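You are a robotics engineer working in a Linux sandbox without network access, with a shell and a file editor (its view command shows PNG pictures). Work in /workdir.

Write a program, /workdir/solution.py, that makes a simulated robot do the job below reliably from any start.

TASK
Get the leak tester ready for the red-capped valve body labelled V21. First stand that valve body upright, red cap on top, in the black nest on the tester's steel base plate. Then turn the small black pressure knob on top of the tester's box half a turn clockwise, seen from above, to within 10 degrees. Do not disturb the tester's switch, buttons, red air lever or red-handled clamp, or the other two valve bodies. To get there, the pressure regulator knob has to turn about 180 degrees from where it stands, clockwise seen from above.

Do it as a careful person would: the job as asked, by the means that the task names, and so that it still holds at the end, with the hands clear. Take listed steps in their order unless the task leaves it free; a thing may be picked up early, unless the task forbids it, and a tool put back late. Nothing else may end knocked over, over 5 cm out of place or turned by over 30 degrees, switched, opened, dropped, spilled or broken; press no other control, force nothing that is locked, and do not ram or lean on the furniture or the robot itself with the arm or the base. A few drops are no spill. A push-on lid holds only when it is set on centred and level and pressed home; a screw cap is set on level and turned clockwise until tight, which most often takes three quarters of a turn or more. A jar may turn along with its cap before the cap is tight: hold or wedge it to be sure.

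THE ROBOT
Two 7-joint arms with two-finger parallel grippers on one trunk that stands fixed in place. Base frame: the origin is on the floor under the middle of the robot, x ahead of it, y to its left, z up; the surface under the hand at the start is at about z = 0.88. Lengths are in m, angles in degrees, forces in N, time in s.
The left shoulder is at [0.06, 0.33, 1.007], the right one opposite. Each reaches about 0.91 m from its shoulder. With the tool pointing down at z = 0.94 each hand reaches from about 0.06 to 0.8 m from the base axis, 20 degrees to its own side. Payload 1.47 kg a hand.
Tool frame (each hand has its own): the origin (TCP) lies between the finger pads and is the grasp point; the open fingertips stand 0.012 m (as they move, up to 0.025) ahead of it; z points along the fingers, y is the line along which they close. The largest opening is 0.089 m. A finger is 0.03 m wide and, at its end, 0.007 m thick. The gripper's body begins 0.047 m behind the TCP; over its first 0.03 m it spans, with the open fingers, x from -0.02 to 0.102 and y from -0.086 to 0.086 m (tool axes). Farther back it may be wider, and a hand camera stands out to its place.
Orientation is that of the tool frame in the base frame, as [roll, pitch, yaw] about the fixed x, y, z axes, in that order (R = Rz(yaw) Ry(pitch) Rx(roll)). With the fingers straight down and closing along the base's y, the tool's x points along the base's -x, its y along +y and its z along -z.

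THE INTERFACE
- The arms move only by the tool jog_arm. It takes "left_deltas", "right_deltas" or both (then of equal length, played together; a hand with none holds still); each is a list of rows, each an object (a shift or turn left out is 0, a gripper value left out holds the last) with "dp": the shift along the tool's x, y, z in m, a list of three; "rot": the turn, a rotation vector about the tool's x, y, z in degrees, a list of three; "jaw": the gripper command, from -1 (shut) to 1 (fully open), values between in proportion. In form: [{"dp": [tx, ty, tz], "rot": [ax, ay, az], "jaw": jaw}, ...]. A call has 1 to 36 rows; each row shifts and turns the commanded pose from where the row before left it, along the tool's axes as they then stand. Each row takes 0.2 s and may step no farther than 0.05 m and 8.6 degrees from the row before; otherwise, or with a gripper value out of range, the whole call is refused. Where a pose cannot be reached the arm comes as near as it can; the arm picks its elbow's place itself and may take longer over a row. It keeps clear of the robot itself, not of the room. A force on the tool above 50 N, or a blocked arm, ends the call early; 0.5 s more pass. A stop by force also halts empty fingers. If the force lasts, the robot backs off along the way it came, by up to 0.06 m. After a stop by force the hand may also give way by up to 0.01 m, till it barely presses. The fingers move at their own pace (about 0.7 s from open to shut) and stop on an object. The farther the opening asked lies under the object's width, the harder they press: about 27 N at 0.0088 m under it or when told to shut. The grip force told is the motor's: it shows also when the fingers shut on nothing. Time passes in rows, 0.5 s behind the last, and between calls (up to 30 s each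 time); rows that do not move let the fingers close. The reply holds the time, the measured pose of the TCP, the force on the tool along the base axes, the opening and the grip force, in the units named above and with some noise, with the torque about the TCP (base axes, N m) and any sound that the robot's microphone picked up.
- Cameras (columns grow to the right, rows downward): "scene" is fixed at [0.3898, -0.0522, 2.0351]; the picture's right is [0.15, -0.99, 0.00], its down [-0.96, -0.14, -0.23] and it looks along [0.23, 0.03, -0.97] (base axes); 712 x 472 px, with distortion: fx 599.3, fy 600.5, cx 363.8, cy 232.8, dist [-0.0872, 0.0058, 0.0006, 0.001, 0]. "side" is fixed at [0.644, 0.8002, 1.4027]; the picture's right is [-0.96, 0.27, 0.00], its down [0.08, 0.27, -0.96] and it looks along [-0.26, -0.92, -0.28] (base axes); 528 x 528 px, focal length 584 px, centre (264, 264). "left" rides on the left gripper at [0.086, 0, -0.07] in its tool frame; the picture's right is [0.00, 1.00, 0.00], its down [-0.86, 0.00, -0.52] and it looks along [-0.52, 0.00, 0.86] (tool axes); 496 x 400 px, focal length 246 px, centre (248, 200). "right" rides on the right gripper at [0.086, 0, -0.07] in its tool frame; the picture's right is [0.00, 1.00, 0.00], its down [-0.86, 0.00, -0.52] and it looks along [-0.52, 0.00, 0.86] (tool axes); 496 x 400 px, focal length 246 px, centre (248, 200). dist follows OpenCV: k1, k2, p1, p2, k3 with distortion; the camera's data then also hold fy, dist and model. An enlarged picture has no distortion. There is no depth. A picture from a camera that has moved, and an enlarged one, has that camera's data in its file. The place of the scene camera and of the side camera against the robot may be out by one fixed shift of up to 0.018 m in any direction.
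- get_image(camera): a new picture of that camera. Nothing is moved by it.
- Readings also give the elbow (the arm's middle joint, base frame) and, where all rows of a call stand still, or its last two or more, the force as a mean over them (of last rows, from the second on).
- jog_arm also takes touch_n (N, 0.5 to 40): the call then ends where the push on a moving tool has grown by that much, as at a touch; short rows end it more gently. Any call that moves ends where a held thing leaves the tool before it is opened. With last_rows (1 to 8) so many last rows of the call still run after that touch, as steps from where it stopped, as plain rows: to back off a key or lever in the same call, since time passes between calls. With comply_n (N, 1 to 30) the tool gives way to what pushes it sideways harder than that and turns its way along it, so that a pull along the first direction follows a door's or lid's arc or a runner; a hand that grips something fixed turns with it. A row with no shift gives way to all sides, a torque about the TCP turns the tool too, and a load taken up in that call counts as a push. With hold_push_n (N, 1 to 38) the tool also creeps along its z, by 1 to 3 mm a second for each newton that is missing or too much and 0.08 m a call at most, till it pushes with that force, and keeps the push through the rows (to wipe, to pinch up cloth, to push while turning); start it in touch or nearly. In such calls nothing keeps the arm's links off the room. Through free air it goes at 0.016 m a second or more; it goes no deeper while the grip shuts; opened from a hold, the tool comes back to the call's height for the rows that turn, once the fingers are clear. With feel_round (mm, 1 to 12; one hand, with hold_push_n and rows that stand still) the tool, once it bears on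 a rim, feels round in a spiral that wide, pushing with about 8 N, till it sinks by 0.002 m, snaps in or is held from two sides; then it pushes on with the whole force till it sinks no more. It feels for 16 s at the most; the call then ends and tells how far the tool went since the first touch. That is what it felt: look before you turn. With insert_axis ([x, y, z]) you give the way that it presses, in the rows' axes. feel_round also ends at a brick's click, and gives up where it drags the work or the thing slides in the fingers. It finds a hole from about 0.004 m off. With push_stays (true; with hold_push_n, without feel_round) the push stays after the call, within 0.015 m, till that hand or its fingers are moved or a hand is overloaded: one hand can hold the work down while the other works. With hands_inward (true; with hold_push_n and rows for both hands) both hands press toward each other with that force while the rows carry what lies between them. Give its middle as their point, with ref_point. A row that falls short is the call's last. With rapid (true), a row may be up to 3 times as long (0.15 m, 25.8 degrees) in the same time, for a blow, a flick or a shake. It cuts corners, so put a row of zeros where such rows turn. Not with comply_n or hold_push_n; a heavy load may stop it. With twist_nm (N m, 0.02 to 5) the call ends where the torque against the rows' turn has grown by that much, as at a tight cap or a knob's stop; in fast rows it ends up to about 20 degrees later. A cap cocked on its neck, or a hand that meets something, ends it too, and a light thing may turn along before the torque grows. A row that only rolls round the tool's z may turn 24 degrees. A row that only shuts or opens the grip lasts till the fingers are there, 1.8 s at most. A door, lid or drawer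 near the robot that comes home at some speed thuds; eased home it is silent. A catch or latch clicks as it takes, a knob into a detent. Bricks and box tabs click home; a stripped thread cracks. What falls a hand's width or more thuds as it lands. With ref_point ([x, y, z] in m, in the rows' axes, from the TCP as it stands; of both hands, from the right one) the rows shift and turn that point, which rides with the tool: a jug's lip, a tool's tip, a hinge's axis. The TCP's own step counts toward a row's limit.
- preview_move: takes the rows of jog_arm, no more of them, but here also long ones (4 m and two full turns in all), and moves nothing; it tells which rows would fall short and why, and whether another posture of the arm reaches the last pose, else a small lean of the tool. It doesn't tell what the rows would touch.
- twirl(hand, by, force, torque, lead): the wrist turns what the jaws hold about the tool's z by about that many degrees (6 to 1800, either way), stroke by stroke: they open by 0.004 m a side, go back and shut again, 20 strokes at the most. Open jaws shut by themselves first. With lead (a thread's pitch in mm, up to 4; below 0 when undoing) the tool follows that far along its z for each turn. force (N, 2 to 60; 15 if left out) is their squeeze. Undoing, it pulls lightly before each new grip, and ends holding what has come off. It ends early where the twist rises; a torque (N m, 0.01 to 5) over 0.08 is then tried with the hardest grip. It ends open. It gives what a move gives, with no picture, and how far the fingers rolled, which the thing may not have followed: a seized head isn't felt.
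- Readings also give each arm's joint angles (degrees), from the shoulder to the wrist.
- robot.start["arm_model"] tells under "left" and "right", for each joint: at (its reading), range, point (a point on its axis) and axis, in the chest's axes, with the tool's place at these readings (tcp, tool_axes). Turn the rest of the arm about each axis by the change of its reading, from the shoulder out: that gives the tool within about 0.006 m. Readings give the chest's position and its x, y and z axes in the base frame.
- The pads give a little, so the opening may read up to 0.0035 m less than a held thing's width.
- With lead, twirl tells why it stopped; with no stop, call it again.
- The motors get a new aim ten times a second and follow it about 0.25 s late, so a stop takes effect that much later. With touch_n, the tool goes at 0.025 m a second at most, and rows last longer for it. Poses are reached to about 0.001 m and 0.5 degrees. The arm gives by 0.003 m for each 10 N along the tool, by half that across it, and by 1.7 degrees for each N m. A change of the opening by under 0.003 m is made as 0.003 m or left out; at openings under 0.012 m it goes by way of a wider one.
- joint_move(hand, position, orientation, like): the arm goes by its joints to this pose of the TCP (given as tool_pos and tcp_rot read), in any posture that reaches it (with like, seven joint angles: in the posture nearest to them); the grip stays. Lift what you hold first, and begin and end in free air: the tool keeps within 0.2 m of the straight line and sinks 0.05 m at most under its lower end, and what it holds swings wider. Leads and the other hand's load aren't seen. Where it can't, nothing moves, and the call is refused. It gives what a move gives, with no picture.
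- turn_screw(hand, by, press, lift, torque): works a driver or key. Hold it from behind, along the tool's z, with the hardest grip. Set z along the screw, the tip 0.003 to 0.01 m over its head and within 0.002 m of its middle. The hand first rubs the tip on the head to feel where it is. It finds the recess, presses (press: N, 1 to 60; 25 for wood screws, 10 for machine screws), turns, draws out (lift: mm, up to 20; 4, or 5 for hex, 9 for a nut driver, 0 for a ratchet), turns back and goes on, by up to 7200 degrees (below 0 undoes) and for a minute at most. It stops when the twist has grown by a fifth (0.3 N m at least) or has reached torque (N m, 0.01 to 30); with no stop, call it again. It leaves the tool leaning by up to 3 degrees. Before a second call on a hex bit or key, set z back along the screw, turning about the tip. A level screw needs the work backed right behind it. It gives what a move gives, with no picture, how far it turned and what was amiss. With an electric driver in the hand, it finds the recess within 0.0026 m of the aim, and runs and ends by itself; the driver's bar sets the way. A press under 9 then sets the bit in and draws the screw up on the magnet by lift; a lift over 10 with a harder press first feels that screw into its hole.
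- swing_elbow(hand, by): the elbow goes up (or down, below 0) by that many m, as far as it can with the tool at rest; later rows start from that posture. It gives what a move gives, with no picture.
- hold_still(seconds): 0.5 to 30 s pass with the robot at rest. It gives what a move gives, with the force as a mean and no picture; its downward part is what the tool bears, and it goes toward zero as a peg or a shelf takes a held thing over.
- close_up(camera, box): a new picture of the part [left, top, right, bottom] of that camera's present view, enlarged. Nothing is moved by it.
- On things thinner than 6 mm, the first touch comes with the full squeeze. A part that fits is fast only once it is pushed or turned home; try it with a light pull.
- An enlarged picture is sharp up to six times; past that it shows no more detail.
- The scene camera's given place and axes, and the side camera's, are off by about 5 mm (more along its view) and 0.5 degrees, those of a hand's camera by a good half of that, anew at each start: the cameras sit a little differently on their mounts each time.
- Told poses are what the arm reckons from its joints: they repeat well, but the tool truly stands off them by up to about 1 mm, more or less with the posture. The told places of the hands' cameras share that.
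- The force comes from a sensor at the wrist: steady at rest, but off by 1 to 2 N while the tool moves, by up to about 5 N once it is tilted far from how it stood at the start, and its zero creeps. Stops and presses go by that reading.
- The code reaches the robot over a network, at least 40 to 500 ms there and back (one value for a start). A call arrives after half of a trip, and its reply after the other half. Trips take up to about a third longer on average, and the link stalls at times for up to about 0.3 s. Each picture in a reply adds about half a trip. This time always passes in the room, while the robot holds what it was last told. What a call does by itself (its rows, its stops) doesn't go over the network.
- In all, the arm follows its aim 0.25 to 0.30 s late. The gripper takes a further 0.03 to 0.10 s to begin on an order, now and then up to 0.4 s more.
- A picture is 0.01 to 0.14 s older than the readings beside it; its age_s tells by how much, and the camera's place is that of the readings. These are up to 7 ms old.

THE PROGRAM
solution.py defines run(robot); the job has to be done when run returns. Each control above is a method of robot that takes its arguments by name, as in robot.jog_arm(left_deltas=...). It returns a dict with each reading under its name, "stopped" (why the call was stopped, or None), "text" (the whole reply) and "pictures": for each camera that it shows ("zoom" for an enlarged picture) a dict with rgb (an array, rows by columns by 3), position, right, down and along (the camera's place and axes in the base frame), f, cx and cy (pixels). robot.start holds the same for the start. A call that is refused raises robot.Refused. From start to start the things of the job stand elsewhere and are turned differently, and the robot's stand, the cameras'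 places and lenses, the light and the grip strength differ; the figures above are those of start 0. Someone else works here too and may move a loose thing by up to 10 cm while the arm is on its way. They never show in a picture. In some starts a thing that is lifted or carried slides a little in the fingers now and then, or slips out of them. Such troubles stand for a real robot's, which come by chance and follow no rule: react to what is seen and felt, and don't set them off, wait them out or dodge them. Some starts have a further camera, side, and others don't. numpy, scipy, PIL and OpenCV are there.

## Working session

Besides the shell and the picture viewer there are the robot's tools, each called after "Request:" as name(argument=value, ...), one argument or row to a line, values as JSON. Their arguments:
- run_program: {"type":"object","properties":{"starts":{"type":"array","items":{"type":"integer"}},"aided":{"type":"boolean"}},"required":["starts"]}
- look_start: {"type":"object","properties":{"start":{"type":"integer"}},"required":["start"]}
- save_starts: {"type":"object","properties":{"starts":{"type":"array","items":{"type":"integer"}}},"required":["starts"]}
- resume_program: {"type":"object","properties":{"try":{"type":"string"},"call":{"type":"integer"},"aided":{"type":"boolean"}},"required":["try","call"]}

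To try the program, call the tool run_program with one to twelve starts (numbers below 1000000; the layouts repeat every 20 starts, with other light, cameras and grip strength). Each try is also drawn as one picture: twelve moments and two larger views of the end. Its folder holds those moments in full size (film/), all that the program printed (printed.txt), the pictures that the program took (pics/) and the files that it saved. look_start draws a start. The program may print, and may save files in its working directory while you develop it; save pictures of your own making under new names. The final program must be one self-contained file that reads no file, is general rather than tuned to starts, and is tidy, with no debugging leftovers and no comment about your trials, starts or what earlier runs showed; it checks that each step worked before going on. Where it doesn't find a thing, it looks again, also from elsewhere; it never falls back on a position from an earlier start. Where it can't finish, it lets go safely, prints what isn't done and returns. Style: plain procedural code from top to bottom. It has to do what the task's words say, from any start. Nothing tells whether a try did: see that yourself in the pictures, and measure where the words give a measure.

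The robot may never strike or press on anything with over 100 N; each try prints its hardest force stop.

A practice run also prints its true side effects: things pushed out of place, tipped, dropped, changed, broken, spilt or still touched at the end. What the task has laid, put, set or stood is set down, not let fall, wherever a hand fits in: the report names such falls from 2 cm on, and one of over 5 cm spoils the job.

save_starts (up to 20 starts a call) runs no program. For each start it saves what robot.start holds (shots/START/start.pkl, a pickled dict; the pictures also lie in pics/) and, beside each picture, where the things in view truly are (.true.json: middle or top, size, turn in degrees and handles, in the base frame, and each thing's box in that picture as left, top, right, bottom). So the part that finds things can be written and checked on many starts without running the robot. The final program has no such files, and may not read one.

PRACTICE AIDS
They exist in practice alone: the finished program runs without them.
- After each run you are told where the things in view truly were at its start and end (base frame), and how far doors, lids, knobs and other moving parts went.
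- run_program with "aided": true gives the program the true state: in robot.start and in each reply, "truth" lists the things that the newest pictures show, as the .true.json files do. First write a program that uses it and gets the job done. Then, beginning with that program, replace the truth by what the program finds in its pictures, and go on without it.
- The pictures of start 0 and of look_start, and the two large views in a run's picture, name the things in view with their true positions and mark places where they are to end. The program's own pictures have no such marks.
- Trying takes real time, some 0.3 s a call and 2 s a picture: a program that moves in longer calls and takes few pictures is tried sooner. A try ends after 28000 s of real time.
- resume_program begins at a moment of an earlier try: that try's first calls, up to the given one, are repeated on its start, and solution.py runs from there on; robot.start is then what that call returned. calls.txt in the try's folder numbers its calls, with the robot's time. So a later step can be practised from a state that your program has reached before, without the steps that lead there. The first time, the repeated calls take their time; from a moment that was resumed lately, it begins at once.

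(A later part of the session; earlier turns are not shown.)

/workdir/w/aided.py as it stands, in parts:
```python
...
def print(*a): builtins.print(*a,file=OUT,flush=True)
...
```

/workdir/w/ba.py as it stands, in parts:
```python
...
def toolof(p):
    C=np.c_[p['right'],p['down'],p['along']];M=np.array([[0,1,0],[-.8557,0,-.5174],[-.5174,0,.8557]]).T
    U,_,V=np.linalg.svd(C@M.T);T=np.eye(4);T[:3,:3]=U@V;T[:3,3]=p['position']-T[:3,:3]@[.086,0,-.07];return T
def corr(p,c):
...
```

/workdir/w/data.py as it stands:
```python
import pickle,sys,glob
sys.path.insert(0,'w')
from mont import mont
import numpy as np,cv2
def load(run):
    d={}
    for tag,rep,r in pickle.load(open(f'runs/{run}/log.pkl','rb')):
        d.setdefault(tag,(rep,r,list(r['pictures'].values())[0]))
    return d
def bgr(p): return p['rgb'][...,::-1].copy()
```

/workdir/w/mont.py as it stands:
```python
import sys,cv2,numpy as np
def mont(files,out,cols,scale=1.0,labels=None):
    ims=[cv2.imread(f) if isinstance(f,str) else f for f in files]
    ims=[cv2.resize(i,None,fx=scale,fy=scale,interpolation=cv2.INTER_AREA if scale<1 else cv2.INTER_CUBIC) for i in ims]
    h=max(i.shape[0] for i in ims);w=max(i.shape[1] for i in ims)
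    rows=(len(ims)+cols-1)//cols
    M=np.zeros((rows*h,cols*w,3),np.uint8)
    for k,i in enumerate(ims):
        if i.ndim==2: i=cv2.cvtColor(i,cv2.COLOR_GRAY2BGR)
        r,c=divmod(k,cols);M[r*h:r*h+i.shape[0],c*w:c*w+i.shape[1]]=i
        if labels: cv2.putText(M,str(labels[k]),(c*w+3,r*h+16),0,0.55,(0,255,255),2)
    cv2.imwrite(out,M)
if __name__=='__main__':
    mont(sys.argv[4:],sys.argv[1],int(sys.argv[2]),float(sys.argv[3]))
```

```bash
cd /workdir; cat > w/p1.py <<'E'
"""Stand valve body V21 in the leak tester's nest, then give the pressure knob half a turn.

Lengths are in m and angles in degrees; a pose is a 4 x 4 matrix. The frame of a valve body lies
in the middle of its foot, x pointing away from its label. The frame of the nest lies in the middle
of the pocket's floor, x pointing toward the clamp, so the two coincide when the body is seated.
"""
from itertools import product
from types import SimpleNamespace

import cv2
import numpy as np
from numpy.linalg import inv, norm
from scipy.ndimage import maximum_filter
from scipy.optimize import least_squares
from scipy.spatial.transform import Rotation

WANTED_DIGIT = "1"                      # the labels differ only in their last character
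KNOB_TURN = 180.0

BENCH_Z = 0.88
NEST_Z = BENCH_Z + 0.024
RIM = 0.0085                            # depth of the pocket
NEST_HALF = (0.0435, 0.0319)
KNOB_ON_TESTER = np.array([0.079, -0.147, 0.178])    # the knob's foot in the nest's frame
KNOB_SKIRT = (0.0209, 0.003)            # radius, height
KNOB_TOP = (0.0175, 0.0235)
BODY_WIDTH = 0.038
CAP_MIDDLE = 0.068                      # height above the body's foot
LABEL_MIDDLE = np.array([-0.030, 0.0, 0.032])

# Boxes (low corner, high corner) in the nest's frame.
PLATE = ((-0.072, -0.340, -0.030), (0.210, 0.068, -0.008))
NEST = ((-0.044, -0.032, -0.030), (0.044, 0.032, RIM))
CLAMP = ((0.045, -0.022, -0.030), (0.170, 0.022, 0.300))
CASE = ((0.012, -0.340, -0.030), (0.260, -0.095, 0.210))

# The label's characters as pen strokes, in mm to the right of and below each one's own origin.
STROKES = {
    "V": [(-2.8, -6.1), (0.0, 1.0), (2.8, -6.1)],
    "1": [(-2.0, -4.7), (0.5, -6.2), (0.5, 1.0), (-2.0, 1.0), (2.7, 1.0)],
    "2": [(-2.1, -4.7), (-1.6, -5.8), (0.0, -6.3), (1.6, -5.8), (2.1, -4.5), (1.5, -3.0),
          (-1.2, -0.8), (-2.1, 1.0), (2.3, 1.0)],
    "3": [(-2.1, -4.8), (-1.5, -5.9), (0.0, -6.3), (1.5, -5.9), (2.0, -4.7), (1.3, -3.2),
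          (-0.5, -2.8), (1.5, -2.3), (2.2, -0.6), (1.6, 0.7), (0.0, 1.1), (-1.6, 0.7), (-2.2, -0.5)],
}

FULL_OPENING = 0.0887
LOOSE_OPENING = 0.060
GRIP_OPENING = 0.029                    # full force on the block, yet too wide to catch the cap
BODY_LEAN = 20.0                        # gives the reach to the nest and keeps the wrist off the clamp
KNOB_LEAN = 38.0                        # the knob is beyond the reach of an upright hand
KNOB_STROKE = 47.0
CLEARANCE = 0.016                       # under the body while it is carried


class Trouble(Exception):
    """A step did not work; the text says how."""


# ---------------------------------------------------------------- geometry

def frame(position=(0, 0, 0), yaw=0.0, pitch=0.0, roll=0.0):
    pose = np.eye(4)
    pose[:3, :3] = Rotation.from_euler("xyz", [roll, pitch, yaw], degrees=True).as_matrix()
    pose[:3, 3] = position
    return pose


def apply(pose, points):
    return np.asarray(points, float) @ pose[:3, :3].T + pose[:3, 3]


def yaw_of(pose):
    return np.degrees(np.arctan2(pose[1, 0], pose[0, 0]))


def tilt_of(pose):
    return np.degrees(np.arccos(np.clip(pose[2, 2], -1, 1)))


def wrap(angle):
    return (angle + 180) % 360 - 180


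def difference(a, b):
    """Distance and angle between two poses."""
    turn = Rotation.from_matrix(a[:3, :3].T @ b[:3, :3])
    return norm(a[:3, 3] - b[:3, 3]), np.degrees(turn.magnitude())


def leaning(position, lean, heading=0.0):
    """Tool pose with the fingers down, tipped toward the heading, and the camera trailing."""
    return frame(position, heading, -lean) @ frame(pitch=180)


def lean_of(pose):
    """How far the fingers of a tool pose are tipped toward +x."""
    return np.degrees(np.arctan2(pose[0, 2], -pose[2, 2]))


def raised(pose, height):
    return frame((0, 0, height)) @ pose


# ---------------------------------------------------------------- pictures

def with_channels(picture):
    """Adds a brightness channel and one that answers to red but not to orange or brass."""
    rgb = picture["rgb"].astype(np.float32)
    grey = rgb.mean(2)
    r, g, b = rgb.transpose(2, 0, 1)
    return dict(picture, grey=grey, red=100 * (r - np.maximum(g, b) - abs(g - b)) / (grey + 30))


def project(picture, points):
    """Array coordinates (column, row) of points given in the base frame."""
    d = np.asarray(points) - picture["position"]
    depth = np.maximum(d @ picture["along"], 1e-3)
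    x, y = d @ picture["right"] / depth, d @ picture["down"] / depth
    if "dist" in picture:
        k1, k2, p1, p2, k3 = picture["dist"]
        r2 = np.minimum(x * x + y * y, 2.0)
        gain = 1 + r2 * (k1 + r2 * (k2 + r2 * k3))
        x, y = (x * gain + 2 * p1 * x * y + p2 * (r2 + 2 * x * x),
                y * gain + 2 * p2 * x * y + p1 * (r2 + 2 * y * y))
    return np.stack([picture["cx"] + picture["f"] * x,
                     picture["cy"] + picture.get("fy", picture["f"]) * y], -1) - 0.5


def sample(picture, channel, pixels):
    image = picture[channel]
    pixels = np.clip(pixels, -1e4, 1e4).astype(np.float32)
    return cv2.remap(image, pixels, None, cv2.INTER_LINEAR, borderValue=float(image[::8, ::8].mean()))


def grid(half_x, half_y, cell):
    """Points of a level grid round the origin; x grows with the row and y with the column."""
    nx, ny = round(half_x / cell), round(half_y / cell)
    x, y = np.mgrid[-nx:nx + 1, -ny:ny + 1] * cell
    return np.stack([x, y, np.zeros_like(x)], -1)


def view(picture, points, channel="grey"):
    """What the picture shows at each point of a grid."""
    return sample(picture, channel, project(picture, points))


def likeness(image, template):
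    """Normalised correlation with the template centred on each pixel."""
    rows, columns = template.shape[0] // 2, template.shape[1] // 2
    scores = cv2.matchTemplate(image, template.astype(np.float32), cv2.TM_CCOEFF_NORMED)
    return np.pad(np.nan_to_num(scores), ((rows, rows), (columns, columns)), constant_values=-1)


def peak(scores):
    index = np.unravel_index(np.argmax(scores), scores.shape)
    return scores[index], index


def on_level(picture, point, z):
    """Where the line of sight through a point meets the height z."""
    eye = picture["position"]
    return eye + (point - eye) * (z - eye[2]) / (point[2] - eye[2])


# ---------------------------------------------------------------- fitting outlines to pictures

def edge(a, b, bright, pieces, red=False):
    """An edge as rows of start, end, bright side (1 right, -1 left, 0 either) and channel."""
    ends = np.linspace(a, b, pieces + 1)
    return np.c_[ends[:-1], ends[1:], np.full(pieces, bright), np.full(pieces, red)]


def around(radius, z, angle):
    return radius * np.cos(angle), radius * np.sin(angle), z


def front_panel(x, half_width, bottom, top, across, upward):
    """Outline of a light label on a face that looks toward -x."""
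    corners = [(x, half_width, top), (x, -half_width, top), (x, -half_width, bottom), (x, half_width, bottom)]
    return [edge(corners[i], corners[(i + 1) % 4], 1, (across, upward)[i % 2]) for i in range(4)]


def nest_outline(eye):
    x, y = NEST_HALF
    edges = front_panel(-0.0437, 0.029, -0.0072, 0.005, 8, 2)
    edges += [edge((0.0438, 0.029, RIM), (0.0438, -0.029, RIM), -1, 8),
              edge((-0.043, -0.029, -0.0118), (-0.043, 0.029, -0.0118), -1, 8),
              edge((0.032, 0.018, RIM), (0.032, -0.018, RIM), -1, 5),
              edge((-0.032, -0.018, RIM), (-0.032, 0.018, RIM), 0, 5)]
    edges += [edge((0.003 - x, side * y, RIM), (x - 0.003, side * y, RIM), -side, 10)
              for side in (1, -1) if side * eye[1] < y]
    return np.vstack(edges)


def body_outline(eye):
    x = LABEL_MIDDLE[0]
    edges = front_panel(x, 0.015, 0.024, 0.040, 6, 4)
    edges += [edge((x, 0.017, 0.0445), (x, -0.017, 0.0445), 0, 6),
              edge((x, 0.017, 0.0188), (x, -0.017, 0.0188), -1, 6)]
    # Both sides of the straight strokes of the "V" and of the foot of the "2".
    for a, b in (((x, 0.0101, 0.0381), (x, 0.0080, 0.0323)), ((x, 0.0064, 0.0323), (x, 0.0044, 0.0381)),
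                 ((x, 0.0005, 0.0309), (x, -0.0033, 0.0309))):
        side = np.cross((1, 0, 0), np.subtract(b, a))
        side *= 0.0008 / norm(side)
        edges += [edge(a + side, b + side, 1, 2), edge(a - side, b - side, -1, 2)]
    # The cap's flanks and the far rim of its top.
    toward = np.arctan2(eye[1], eye[0])
    flank = np.arccos(0.0106 / max(norm(eye[:2]), 0.011))
    edges += [edge(around(0.0106, 0.064, toward + side * flank), around(0.0106, 0.074, toward + side * flank),
                   -side, 4, red=True) for side in (1, -1)]
    rim = toward + np.pi + np.linspace(-1.3, 1.3, 9)
    edges += [edge(around(0.0103, 0.0762, a), around(0.0103, 0.0762, b), -1, 1, red=True)
              for a, b in zip(rim, rim[1:])]
    return np.vstack(edges)


def knob_outline(eye):
    """The silhouette, made of the skirt or the top, whichever stands out farther."""
    magnified = (eye[2] - KNOB_SKIRT[1]) / (eye[2] - KNOB_TOP[1])
    edges = []
    for angle in np.radians(np.arange(0, 360, 12)):
        top_reach = magnified * KNOB_TOP[0] + (1 - magnified) * np.dot(eye, around(1, 0, angle))
        circle = KNOB_TOP if top_reach > KNOB_SKIRT[0] else KNOB_SKIRT
        edges.append(edge(around(*circle, angle - 0.1), around(*circle, angle + 0.1), 1, 1))
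    return np.vstack(edges)


def knob_with_pointer_outline(eye):
    pointer = [edge((0.002, y, KNOB_TOP[1]), (0.0155, y, KNOB_TOP[1]), np.sign(y), 5) for y in (0.0008, -0.0008)]
    return np.vstack([knob_outline(eye)] + pointer)


def finger_outline(eye):
    """The fully open fingers in the tool's frame."""
    edges = []
    for side in (1, -1):
        y = side * (FULL_OPENING / 2 + 0.0002)
        edges += [edge((0.011, y, 0.0112), (-0.011, y, 0.0112), side, 5),
                  edge((-0.0153, y, 0.007), (-0.0153, y, -0.019), side, 6),
                  edge((0.0152, y + side * 0.0074, -0.007), (0.0152, y + side * 0.0066, 0.008), side, 5),
                  edge((0.0152, y + side * 0.0065, 0.0101), (0.0152, y + side * 0.0025, 0.0101), side, 2)]
    return np.vstack(edges)


def find_edges(picture, pose, edges, reach):
    """Searches across each edge, up to the reach, for the step in brightness that belongs to it."""
    a, b = (project(picture, apply(pose, ends)) for ends in (edges[:, :3], edges[:, 3:6]))
    run = b - a
    normal = run[:, ::-1] * (-1, 1) / np.maximum(norm(run, axis=1), 1e-6)[:, None]
    scale = picture["f"] / max((pose[:3, 3] - picture["position"]) @ picture["along"], 0.05)
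    span = max(3, int(reach * scale))
    offsets = np.arange(-span - 3, span + 4)
    pixels = (a[:, None, None] + run[:, None, None] * np.linspace(0.1, 0.9, 9)[:, None, None]
              + normal[:, None, None] * offsets[:, None])
    red, grey = (sample(picture, channel, pixels.reshape(len(a), -1, 2)).reshape(pixels.shape[:3]).mean(1)
                 for channel in ("red", "grey"))
    profile = np.where(edges[:, 7:8] > 0, red, grey)
    step = (profile[:, 4:] - profile[:, :-4] + 1.5 * (profile[:, 3:-1] - profile[:, 1:-3])) / 2.5
    step = np.where(edges[:, 6:7] == 0, abs(step), step * edges[:, 6:7])
    before, here, after, offsets = step[:, :-2], step[:, 1:-1], step[:, 2:], offsets[3:-3]
    strength = np.maximum(here, 0) * ((here >= before) & (here > after))
    best = np.arange(len(a)), np.argmax(np.sqrt(strength) * np.exp(-(offsets / span) ** 2), 1)
    bend = np.maximum(2 * here[best] - before[best] - after[best], 1e-6)
    shift = offsets[best[1]] + np.clip((after[best] - before[best]) / (2 * bend), -0.5, 0.5)
    return SimpleNamespace(picture=picture, middle=(edges[:, :3] + edges[:, 3:6]) / 2, normal=normal, scale=scale,
                           pixel=(a + b) / 2 + normal * shift[:, None],
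                           weight=np.clip((strength[best] - 1.5) / 8, 0, 1))


def edge_errors(found, pose):
    """How far each edge of the outline lies from the one found, in m."""
    return ((project(found.picture, apply(pose, found.middle)) - found.pixel) * found.normal).sum(1) / found.scale


def fit(pictures, outline, guess, spread, reaches=(0.003, 0.002, 0.001, 0.0007)):
    """Moves an outline onto its edges in the pictures; gives its pose and the share of edges that agree.

    The spread tells how far the guess may be out: along its x, y, z and in yaw, pitch, roll.
    """
    def posed(x):
        x = x * spread
        return guess @ frame(x[:3], *x[3:])

    def residuals(x):
        pose = posed(x)
        errors = np.concatenate([edge_errors(found, pose) for found in founds])
        soft = reach / 3
        return np.r_[np.sign(errors) * np.sqrt(np.log1p((errors / soft) ** 2)) * soft / 0.0003 * weight, x]

    x = np.zeros(6)
    for reach in reaches:
        pose = posed(x)
        founds = [find_edges(picture, pose, outline(apply(inv(pose), picture["position"])), reach)
                  for picture in pictures]
        weight = np.concatenate([found.weight for found in founds])
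        x = least_squares(residuals, x, max_nfev=15).x
    pose = posed(x)
    agree = [(abs(edge_errors(found, pose)) < max(0.0003, 1 / found.scale)) & (found.weight > 0.2) for found in founds]
    return pose, np.concatenate(agree).mean()


# ---------------------------------------------------------------- recognising things

def nest_likeness(image, yaw, cell):
    local = abs(apply(frame(yaw=-yaw), grid(0.056, 0.056, cell))[..., :2])
    return likeness(image, (local > NEST_HALF).any(-1))


def knob_likeness(image, cell):
    return likeness(image, norm(grid(0.034, 0.034, cell), axis=-1) > 0.021)


def find_tester(picture):
    """The nest's rough pose: a dark block and a dark disc that stand to each other as on the tester."""
    cell = 0.003
    points = grid(0.50, 0.65, cell) + (0.65, 0, NEST_Z)
    low = view(picture, points)
    high = view(picture, points + (0, 0, KNOB_ON_TESTER[2] + 0.012))
    knobs = maximum_filter(knob_likeness(high, cell), 5)
    best, pose = 0.5, None
    for yaw in range(-180, 180, 4):
        offset = np.round(apply(frame(yaw=yaw), KNOB_ON_TESTER)[:2] / cell).astype(int)
        both = np.maximum(nest_likeness(low, yaw, cell), 0) * np.maximum(np.roll(knobs, -offset, (0, 1)), 0)
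        score, index = peak(np.sqrt(both))
        if score > best:
            best, pose = score, frame(points[index], yaw)
    return pose, best


def find_nest(picture, rough):
    cell = 0.001
    points = apply(rough, grid(0.10, 0.10, cell) + (0, 0, RIM))
    image = view(picture, points)
    (_, index), yaw = max((peak(nest_likeness(image, yaw, cell)), yaw) for yaw in range(-8, 9, 2))
    guess = frame(points[index] - (0, 0, RIM), yaw_of(rough) + yaw)
    return fit([picture], nest_outline, guess, (0.005, 0.005, 0.002, 4, 0, 0), (0.005, 0.004, 0.002, 0.001))


def find_caps(picture):
    """Middles of the red caps in view, taking their bodies to stand on the bench."""
    cell = 0.001
    points = grid(0.40, 0.55, cell) + (0.55, 0.05, BENCH_Z + CAP_MIDDLE)
    mask = (cv2.GaussianBlur(view(picture, points, "red"), (0, 0), 1.5) > 35).astype(np.uint8)
    caps = []
    for contour in cv2.findContours(mask, cv2.RETR_EXTERNAL, cv2.CHAIN_APPROX_NONE)[0]:
        (column, row), sides, _ = cv2.minAreaRect(contour)
        point = points[0, 0] + (row * cell, column * cell, 0)
        sight = point - picture["position"]
        longest = 0.032 + 0.022 * norm(sight[:2]) / abs(sight[2])
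        solid = cv2.contourArea(contour) > 0.65 * sides[0] * sides[1]
        if solid and 0.015 < min(sides) * cell < 0.033 and max(sides) * cell < longest:
            caps.append(point)
    return caps


def label_points(half_width, half_height, cell):
    """A grid on the label's face in the body's frame, laid out as the label is read."""
    below, rightward, _ = np.moveaxis(grid(half_height, half_width, cell), -1, 0)
    return LABEL_MIDDLE + np.stack([np.zeros_like(below), -rightward, -below], -1)


def label_template(digit):
    """The label drawn with 0.5 mm to the pixel."""
    canvas = np.full((145, 285), 255, np.uint8)
    for character, origin in (("V", -7.2), ("2", 0.5), (digit, 7.45)):
        stroke = (np.array(STROKES[character]) + (origin, 0)) * 10 + (142, 72)
        cv2.polylines(canvas, [np.round(stroke).astype(np.int32)], False, 0, 16)
    canvas[112:136, 42:238] = 130
    return cv2.GaussianBlur(cv2.resize(canvas, (57, 29), interpolation=cv2.INTER_AREA), (0, 0), 0.7)


def match_label(picture, guesses, slack):
    """The guess at which a label is seen best, shifted onto that label by up to the slack."""
    template = np.mean([label_template(digit) for digit in "123"], 0)
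    points = label_points(0.014 + slack, 0.007 + slack, 0.0005)
    best, pose = -np.inf, None
    for guess in guesses:
        if apply(inv(guess), picture["position"])[0] > 1.5 * LABEL_MIDDLE[0]:
            continue
        score, index = peak(likeness(view(picture, apply(guess, points)), template))
        shift = points[index] - LABEL_MIDDLE
        score -= 0.05 * norm(shift) / slack
        if score > best:
            best, pose = score, guess @ frame(shift)
    return pose, best


def read_digit(picture, body):
    """The label's last character, or None where it is not plain."""
    image = view(picture, apply(body, label_points(0.015, 0.008, 0.0005)))[:25, 36:56]
    scores = sorted((peak(likeness(image, label_template(digit)[:21, 36:51]))[0], digit) for digit in "123")
    return scores[-1][1] if scores[-1][0] > 0.65 and scores[-1][0] > scores[-2][0] + 0.08 else None


def locate_body(picture, guesses, slack):
    """Pose and last label character of a body that lies near one of the guesses, or two Nones."""
    pose, score = match_label(picture, guesses, slack)
    if score < 0.5:
        return None, None
    pose, agree = fit([picture], body_outline, pose, (0.005, 0.005, 0.005, 6, 6, 6),
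                      (0.003, 0.003, 0.002, 0.001, 0.0007))
    digit = read_digit(picture, pose)
    return (pose, digit) if agree > 0.6 and digit else (None, None)


def body_under_cap(picture, cap):
    """Tries the poses that put a body's cap on this line of sight: upright ones, then tilted ones."""
    sight = cap - picture["position"]
    facing = np.degrees(np.arctan2(sight[1], sight[0]))
    middles = [on_level(picture, cap, BENCH_Z + CAP_MIDDLE + lift) for lift in (0, 0.012, 0.024, 0.034)]
    for yaws, tilts in ((range(-66, 67, 6), [0]), (range(-48, 49, 8), range(-27, 28, 9))):
        guesses = [frame(middle, facing + yaw, pitch, roll) @ frame((0, 0, -CAP_MIDDLE))
                   for middle, yaw, pitch, roll in product(middles, yaws, tilts, tilts)]
        body, digit = locate_body(picture, guesses, 0.004)
        if digit:
            break
    return body, digit


def track_body(picture, expected):
    """The wanted body's pose near where it is expected, or None."""
    guesses = [expected @ frame((shift, 0, 0.04), 0, pitch) @ frame((0, 0, -0.04))
               for shift, pitch in product((-0.008, -0.004, 0, 0.004, 0.008), (-12, -6, 0, 6, 12))]
    for tries, slack in (([expected], 0.003), (guesses, 0.016)):
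        body, digit = locate_body(picture, tries, slack)
        if digit == WANTED_DIGIT:
            return body
    return None


def find_knob(picture, rough, slack):
    """The knob's pose, with x along its white pointer, or None."""
    cell = 0.001
    points = grid(0.034 + slack, 0.034 + slack, cell) + rough[:3, 3] + (0, 0, 0.012)
    _, index = peak(knob_likeness(view(picture, points), cell))
    knob, _ = fit([picture], knob_outline, frame(points[index] - (0, 0, 0.012)), (0.004, 0.004, 0.002, 0, 0, 0))
    spokes = np.array([[around(radius, KNOB_TOP[1], angle) for radius in np.linspace(0.006, 0.014, 9)]
                       for angle in np.radians(np.arange(360))])
    light = view(picture, apply(knob, spokes)).mean(1)
    if light.max() < np.median(light) + 20:
        return None
    pointer = np.degrees(np.angle(np.exp(1j * np.radians(np.arange(360))) @ (light > (light.max() + np.median(light)) / 2)))
    knob, agree = fit([picture], knob_with_pointer_outline, knob @ frame(yaw=pointer),
                      (0.001, 0.001, 0.001, 8, 0, 0), (0.001, 0.0007))
    return knob if agree > 0.6 else None
E
cat > w/t1.py <<'E'
import sys,time,json;sys.path.insert(0,'w')
from data import *
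from p1 import *
np.set_printoptions(precision=1,suppress=True,linewidth=170)
for i in range(20):
    s=pickle.load(open(f'shots/{i}/start.pkl','rb'))
    T=sum([json.load(open(f))['things'] for f in glob.glob(f'shots/{i}/pics/*.true.json')],[])
    N=np.array([t['top'] for t in T if 'nest' in t['name']][0]);V=sorted(set(tuple(t['centre']) for t in T if 'valve body' in t['name']))
    o=f'{i}'
    for c in ('scene','right','left'):
        p=with_channels(s['pictures'][c]);t=time.time()
        pose,sc=find_tester(p)
        o+=f' | {c} '+('none' if pose is None else f'{np.round((pose[:2,3]-N[:2])*1000).astype(int)} {yaw_of(pose):.0f} {sc:.2f}')
        caps=find_caps(p);d=[min(norm(k[:2]-np.array(v[:2])) for v in V) for k in caps]
        o+=f' caps {sum(x<.03 for x in d)} false {[np.round((k[:2]-N[:2])*100).astype(int).tolist() for k,x in zip(caps,d) if x>=.03]}'
    print(o)
E
time python3 w/t1.py
```

```text
0 | scene [-2 11] 0 0.86 caps 3 false [] | right [ 4 -1] -4 0.77 caps 3 false [] | left [-242  158] 12 0.65 caps 3 false []
1 | scene [-8  5] 0 0.87 caps 3 false [] | right [-8 -4] 0 0.78 caps 3 false [] | left [-257  158] 16 0.65 caps 3 false [[32, -6]]
2 | scene [14  3] 0 0.85 caps 3 false [] | right [-4  0] -4 0.76 caps 2 false [[21, 3]] | left [-244 -411] 156 0.69 caps 3 false [[22, 0], [0, -12]]
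3 | scene [ 4 18] 0 0.86 caps 3 false [] | right [10  6] -4 0.77 caps 2 false [] | left [-236 -405] 156 0.66 caps 3 false []
4 | scene [-10 -20] 0 0.88 caps 3 false [] | right [-1 -2] -4 0.76 caps 3 false [[21, 1]] | left [ 8 -2] -136 0.61 caps 3 false [[22, -2]]
5 | scene [13 -5] 0 0.83 caps 3 false [] | right [7 4] -4 0.78 caps 3 false [[22, 2]] | left [-254  157] 16 0.66 caps 3 false [[31, -6]]
6 | scene [-11  -7] 0 0.86 caps 3 false [] | right [-5 -1] -4 0.77 caps 1 false [] | left [-2  2] -176 0.64 caps 3 false [[31, -6]]
7 | scene [-22  -1] 0 0.86 caps 3 false [] | right [-1 -1] -4 0.78 caps 2 false [[21, 1]] | left [ 2 -1] -136 0.62 caps 3 false [[22, -1]]
8 | scene [ -5 -13] 0 0.85 caps 3 false [] | right [-2  5] -4 0.75 caps 2 false [[31, 6]] | left [ 7 -1] -136 0.64 caps 3 false []
9 | scene [-23 -10] 0 0.88 caps 3 false [] | right [ 7 -1] -4 0.75 caps 1 false [] | left [ 7 -1] -176 0.63 caps 3 false []
10 | scene [-1 15] 0 0.85 caps 3 false [] | right [-4  3] -4 0.77 caps 2 false [[21, 3]] | left [-10  -3] 0 0.69 caps 3 false [[25, -6]]
11 | scene [-23  11] 0 0.86 caps 3 false [] | right [-2 -4] -4 0.77 caps 3 false [] | left [-257  164] 16 0.65 caps 3 false []
12 | scene [-8 13] 0 0.87 caps 3 false [] | right [-2  1] -4 0.80 caps 3 false [] | left [13  1] -136 0.60 caps 3 false []
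13 | scene [-17  -5] 0 0.88 caps 3 false [] | right [1 4] 0 0.78 caps 3 false [[22, 2]] | left [-302  157] 24 0.59 caps 3 false [[31, -5]]
14 | scene [  3 -13] 0 0.88 caps 3 false [] | right [9 8] -4 0.76 caps 2 false [[22, 3]] | left [-243 -415] 160 0.67 caps 3 false [[22, -1], [0, -13]]
15 | scene [-5  5] 0 0.87 caps 3 false [] | right [4 2] -4 0.76 caps 3 false [[22, 3]] | left [-233 -403] 152 0.65 caps 3 false []
16 | scene [1 2] 0 0.87 caps 3 false [] | right [ 1 -1] -4 0.76 caps 0 false [[21, 2]] | left [13 -1] -172 0.62 caps 3 false []
17 | scene [5 9] 0 0.83 caps 3 false [] | right [5 0] -4 0.77 caps 2 false [[22, 2]] | left [8 0] 0 0.71 caps 3 false []
18 | scene [14 15] 0 0.85 caps 3 false [] | right [-7 -6] -4 0.77 caps 3 false [[20, 2]] | left [-235 -423] 156 0.66 caps 3 false []
19 | scene [19  6] 0 0.86 caps 3 false [[32, -21]] | right [-5 -3] -4 0.79 caps 2 false [] | left [ 4 -3] -180 0.65 caps 3 false []
real	0m13.655s
user	0m12.957s
sys	0m0.968s
```

```bash
cd /workdir; sed -i 's/best, pose = 0.5, None/best, pose = 0.72, None/; s/for yaw in range(-180, 180, 4)/for yaw in range(-90, 91, 3)/' w/p1.py; cat > w/t2.py <<'E'
import sys,time,json;sys.path.insert(0,'w')
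from data import *
from p1 import *
from ba import toolof
np.set_printoptions(precision=1,suppress=True,linewidth=170)
def sh(P,ref=np.zeros(3)):
    if P is None: return 'None'
    return f'{(P[:3,3]-ref)*1000} {Rotation.from_matrix(P[:3,:3]).as_euler("xyz",degrees=True)[::-1]}'
for r in ['005_start13','005_start1','005_start2','005_start4','005_start6','005_start16','003_start0','004_start13']:
    a=load(r);T=a['start'][0]['truth'];print(r)
    N=np.array([t['top'] for t in T if 'nest' in t['name']][0]);K=np.array([t['pivot'] for t in T if 'knob' in t['name']][0])
    V=np.array(sorted(t['centre'] for t in T if 'valve body' in t['name']))-[0,0,.036]
    def cal(tags):
        p=a[tags[-1]][2];p=with_channels(dict(p,rgb=np.max([a[t][2]['rgb'] for t in tags],0)));F=toolof(p)
        G,q=fit([p],finger_outline,F,(.004,.004,.004,0,0,0),(.008,.005,.002,.001));return -(inv(F)@G)[:3,3],q
    c,q=cal(['survey','nest_hi']);print(' cal',c*1000,round(q,2))
    def P(t,c=c):
        if t not in a: t=t[:-2]
        p=a[t][2];return with_channels(dict(p,position=p['position']+toolof(p)[:3,:3]@c))
    n,q=find_nest(P('nest_hi'),frame(N+[.02,-.02,0],3));n2,q2=fit([P('nest_lo_z')],nest_outline,n,(.002,.002,.002,2,0,0))
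    n3,q3=fit([P('held3')],nest_outline,n2,(.001,.001,.0003,.2,0,0),(.0015,.001,.0007))
    print(' nest',sh(n,N),round(q,2),sh(n2,N),round(q2,2),sh(n3,N),round(q3,2))
    p=P('v_hi');caps=sorted(find_caps(p),key=lambda k:k[0]);t=time.time()
    b,d=body_under_cap(P('v_hi_z'),caps[0]);print(' body',len(caps),d,sh(b,V[0]),round(time.time()-t,1),'lo',sh(track_body(P('v_lo_z'),b),V[0]),'at',sh(track_body(P('v_at'),b),V[0]),'2nd',body_under_cap(p,caps[1])[1])
    h=track_body(P('held0_z'),b);H=inv(toolof(a['held0'][2]))@h;print(' held0',sh(h,V[0]))
    for t in ('held3_z','after_z'):
        e=toolof(P(t,np.zeros(3)))@H if t!='after_z' else n2
        h=track_body(P(t),e);tr=[x for x in a[t if t in a else t[:-2]][1]['truth'] if 'valve body' in x['name']];tr=min(tr,key=lambda x:norm(x['centre']-e[:3,3]))
        print('  ',t,'vs expected',sh(inv(e)@h) if h is not None else None,'mid vs truth',None if h is None else (apply(h,[0,0,.0355])-tr['centre'])*1000,tr['tilt'])
    if r[:3]!='003':
      c,q=cal(['k_far','k_hi']);o=f' cal {c*1000} {q:.2f}'
      for t in ('k_hi_z','k_lo_z','k_open','k_end'):
        k=find_knob(P(t,c),frame(K),.008);o+=f' | {(k[:3,3]-K)*1000} {yaw_of(k)+[x["now"] for x in a[t if t in a else t[:-2]][1]["truth"] if "knob" in x["name"]][0]:.1f}' if k is not None else ' None'
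      print(o)
E
time python3 w/t2.py
```

```text
005_start13
 cal [ 0.7 -1.1 -1.2] 1.0
 nest [-10.7   1.5  -0.9] [0.2 0.  0. ] 0.58 [-11.2   1.2  -0.1] [0.1 0.  0. ] 0.48 [-10.9   1.1  -0.2] [0.1 0.  0. ] 0.47
 body 3 1 [-0.2  1.1 -0.1] [4.2 0.4 0.2] 0.1 lo [0.2 0.9 0.1] [4.2 0.1 0.1] at [ 0.5  0.9 -0. ] [ 3.9 -0.1  0.1] 2nd 2
 held0 [0.4 0.5 0.1] [ 4.  -0.1  0.2]
   held3_z vs expected [ 0.  -0.1  0. ] [ 0.1 -0.  -0.2] mid vs truth [-0.3  1.3  0.6] 0
   after_z vs expected [11.9 -0.2  0.4] [0.4 0.1 0.6] mid vs truth [-0.2  1.6 -0.3] 0
 cal [ 2.4 -3.5  0.1] 1.00 | [ 0.3 -1.   0.5] 134.8 | [ 0.5 -1.2  0.4] 135.1 | [ 0.5 -0.8 -0.4] 135.6 | [ 0.2 -1.4  0.5] 137.1
005_start1
 cal [ 0.2  0.9 -2.2] 0.97
 nest [ 0.5  0.1 -0.7] [0.3 0.  0. ] 0.94 [-0.1  0.   0. ] [0.4 0.  0. ] 1.0 [-0.1 -0.1 -0. ] [0.4 0.  0. ] 0.8
 body 3 1 [ 0.9 -0.  -0.1] [ 4.5  0.1 -0. ] 0.1 lo [1.  0.2 0.2] [ 4.5 -0.1 -0.1] at [0.8 0.2 0.4] [ 4.3 -0.1  0.2] 2nd 2
 held0 [ 0.7 -0.2 -1.1] [ 3.7  1.4 -0.4]
   held3_z vs expected [ 0.3 -0.1 -0.9] [-0.   0.8 -0.1] mid vs truth [ 1.9  0.1 -1.8] 0
   after_z vs expected [ 1.1 -0.6  0.5] [0.3 0.1 0.2] mid vs truth [1.1 0.3 0.1] 0
 cal [ 2.4  0.6 -3.9] 1.00 | [ 0.8 -1.4 -0.6] 135.0 | [ 0.9 -1.3 -1. ] 135.1 | [ 0.7 -1.4 -1.6] 135.5 | [ 0.7 -1.4 -1. ] 137.4
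005_start2
 cal [ 0.1 -1.8  3.5] 0.89
 nest [ 2.5  0.2 -2.4] [0.2 0.  0. ] 0.95 [ 1.4 -0.3 -1.3] [0.1 0.  0. ] 0.97 [ 1.5 -0.3 -1.4] [0.1 0.  0. ] 0.67
 body 3 1 [ 1.6  0.  -1. ] [4.3 0.5 0.3] 0.1 lo [ 1.7  0.  -0.4] [4.4 0.1 0.4] at [ 1.4 -0.2 -1.3] [4.4 1.3 0.3] 2nd 2
 held0 [ 1.6 -1.6  0.4] [ 3.4 -0.9 -0.1]
   held3_z vs expected None mid vs truth None 63
   after_z vs expected None mid vs truth None 63
 cal [ 2.3 -0.9  1. ] 1.00 | [0.  0.2 0.6] 135.1 | [-0.1  0.5  0.6] 135.3 | [-0.3  0.4 -0.4] 136.2 | [0.2 0.2 0.5] 134.1
005_start4
 cal [3.2 0.1 0.4] 0.94
 nest [ 0.2  0.1 -0.4] [-0.1  0.   0. ] 0.97 [-0.5 -0.2 -0.1] [-0.1  0.   0. ] 0.98 [-0.6 -0.1 -0.2] [-0.1  0.   0. ] 0.73
 body 3 1 [ 0.5  0.5 -0. ] [ 4.1 -0.1  0.6] 0.1 lo [0.6 0.3 0.1] [ 4.2 -0.4  0.5] at [ 0.1  0.  -0.8] [4.3 0.8 0.5] 2nd 2
 held0 [ 0.1 -0.1 -0.7] [4.2 0.7 0.3]
   held3_z vs expected [ 0.1 -0.2  0.2] [-0.5 -0.3  0. ] mid vs truth [ 0.7 -0.7 -0.9] 0
   after_z vs expected [1.6 1.1 0.3] [ 0.4 -0.1  0.4] mid vs truth [ 0.1 -0.3 -0.3] 0
 cal [-0.3  2.2  1.7] 1.00 | [ 0.6 -0.2 -0.2] 135.0 | [ 0.7  0.1 -0.2] 135.3 | [ 0.7 -0.1 -1. ] 135.8 | [ 0.4 -0.1  0.3] 133.6
005_start6
 cal [-0.2 -0.6 -1.2] 0.94
 nest [ 0.  -0.2 -0.3] [0. 0. 0.] 0.95 [-0.4 -0.2  0.2] [0. 0. 0.] 1.0 [-0.5 -0.3  0.3] [0. 0. 0.] 0.85
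 body 3 1 [ 0.8 -0.1  0.1] [4.2 0.1 0.1] 0.1 lo [0.7 0.  0.2] [ 4.4 -0.1  0.3] at [ 0.8 -0.2 -1.1] [ 4.2  1.4 -0.1] 2nd 2
 held0 [0.6 0.3 0.2] [ 4.4 -0.2  0. ]
   held3_z vs expected [-0.1 -0.3 -0.1] [-0.2  0.1 -0.2] mid vs truth [ 0.2 -0.1  0.6] 0
   after_z vs expected [1.5 0.7 0.3] [0.2 0.1 0.3] mid vs truth [ 0.2  0.2 -0. ] 0
 cal [-0.7 -1.2 -4.5] 1.00 | [ 0.1 -0.9 -0.2] 134.7 | [ 0.4 -0.7 -0.2] 134.8 | [ 0.4 -0.6 -1. ] 135.3 | [ 0. -1. -0.] 133.4
005_start16
 cal [1.2 0.  2.5] 0.94
 nest [1.5 0.1 0. ] [0.1 0.  0. ] 0.95 [ 1.4 -0.3 -0.2] [0. 0. 0.] 1.0 [ 1.3 -0.3  0. ] [0.1 0.  0. ] 0.68
 body 3 1 [ 1.9 -0.   0.3] [ 4.3 -0.   0.3] 0.1 lo [1.9 0.4 0.6] [ 4.4 -0.2  0.4] at [1.4 0.1 1.4] [ 4.4 -1.1  0.1] 2nd 2
 held0 [1.7 0.6 0.3] [5.2 0.  0.5]
   held3_z vs expected [ 0.1 -0.6 -0.2] [-0.8  0.2 -0.5] mid vs truth [ 1.5  0.2 -0.2] 0
   after_z vs expected [ 0.4 -0.2  0.5] [0.1 0.1 0.3] mid vs truth [ 1.8  0.3 -0.2] 0
 cal [-4.2  0.6  4. ] 1.00 | [-0.5  0.2  0.4] 135.0 | [-0.4  0.3  0.3] 135.2 | [-0.7  0.4 -0.6] 135.9 | [-0.4 -0.2  0.9] 135.8
003_start0
 cal [-0.9 -1.  -0.9] 0.94
 nest [ 3.  -0.7 -2.3] [0.3 0.  0. ] 0.89 [ 1.4 -0.5 -1.2] [0.3 0.  0. ] 0.95 [ 1.  -1.2 -1.3] [0.3 0.  0. ] 0.67
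 body 3 1 [ 0.9 -1.1  0.3] [4.5 0.4 0. ] 0.1 lo [ 0.8  0.4 -1. ] [5.2 0.6 1.2] at [ 1.7 -1.   0. ] [ 3.8  0.5 -0.3] 2nd 2
 held0 [ 1.5 -0.6  0. ] [4.3 0.6 0.1]
   held3_z vs expected [ 1.7 -0.1 -5.9] [ 0.6 -3.9 -0.5] mid vs truth [ 1.1 -0.1 -0.3] 4
   after_z vs expected [-2.3 -0.1  0.6] [0.2 1.9 0.5] mid vs truth [ 0.3  0.1 -1.2] 0
004_start13
 cal [ 0.7 -1.1 -1.2] 1.0
 nest [-10.7   1.5  -0.9] [0.2 0.  0. ] 0.58 [-11.3   1.2  -0.1] [0. 0. 0.] 0.5 [-11.    1.3  -0.2] [0.1 0.  0. ] 0.48
 body 3 1 [-0.1  1.2 -0.4] [4.4 0.3 0.4] 0.1 lo [-0.1  1.1 -0.5] [4.3 0.7 0.4] at [0.4 1.1 0.1] [4.2 0.4 0.4] 2nd 2
 held0 [0.3 0.  0.2] [4.  0.4 0.2]
   held3_z vs expected [ 2.5 -0.5 -8.5] [-0.3  0.3 -0.9] mid vs truth [ 3.6  1.1 -4.2] 2
   after_z vs expected [15.1 -0.3  4.7] [-0.2 -7.7  0.6] mid vs truth [ 0.   1.5 -0.2] 9
 cal [ 2.4 -3.5  0.1] 1.00 | [ 0.  -0.9  0.9] 133.8 | [ 0.5 -1.3 -0.9] 134.7 | [ 0.7 -0.8 -0.5] 135.6 | [ 0.3 -0.9  0.5] 137.4
real	0m5.968s
user	0m5.690s
sys	0m0.523s
```

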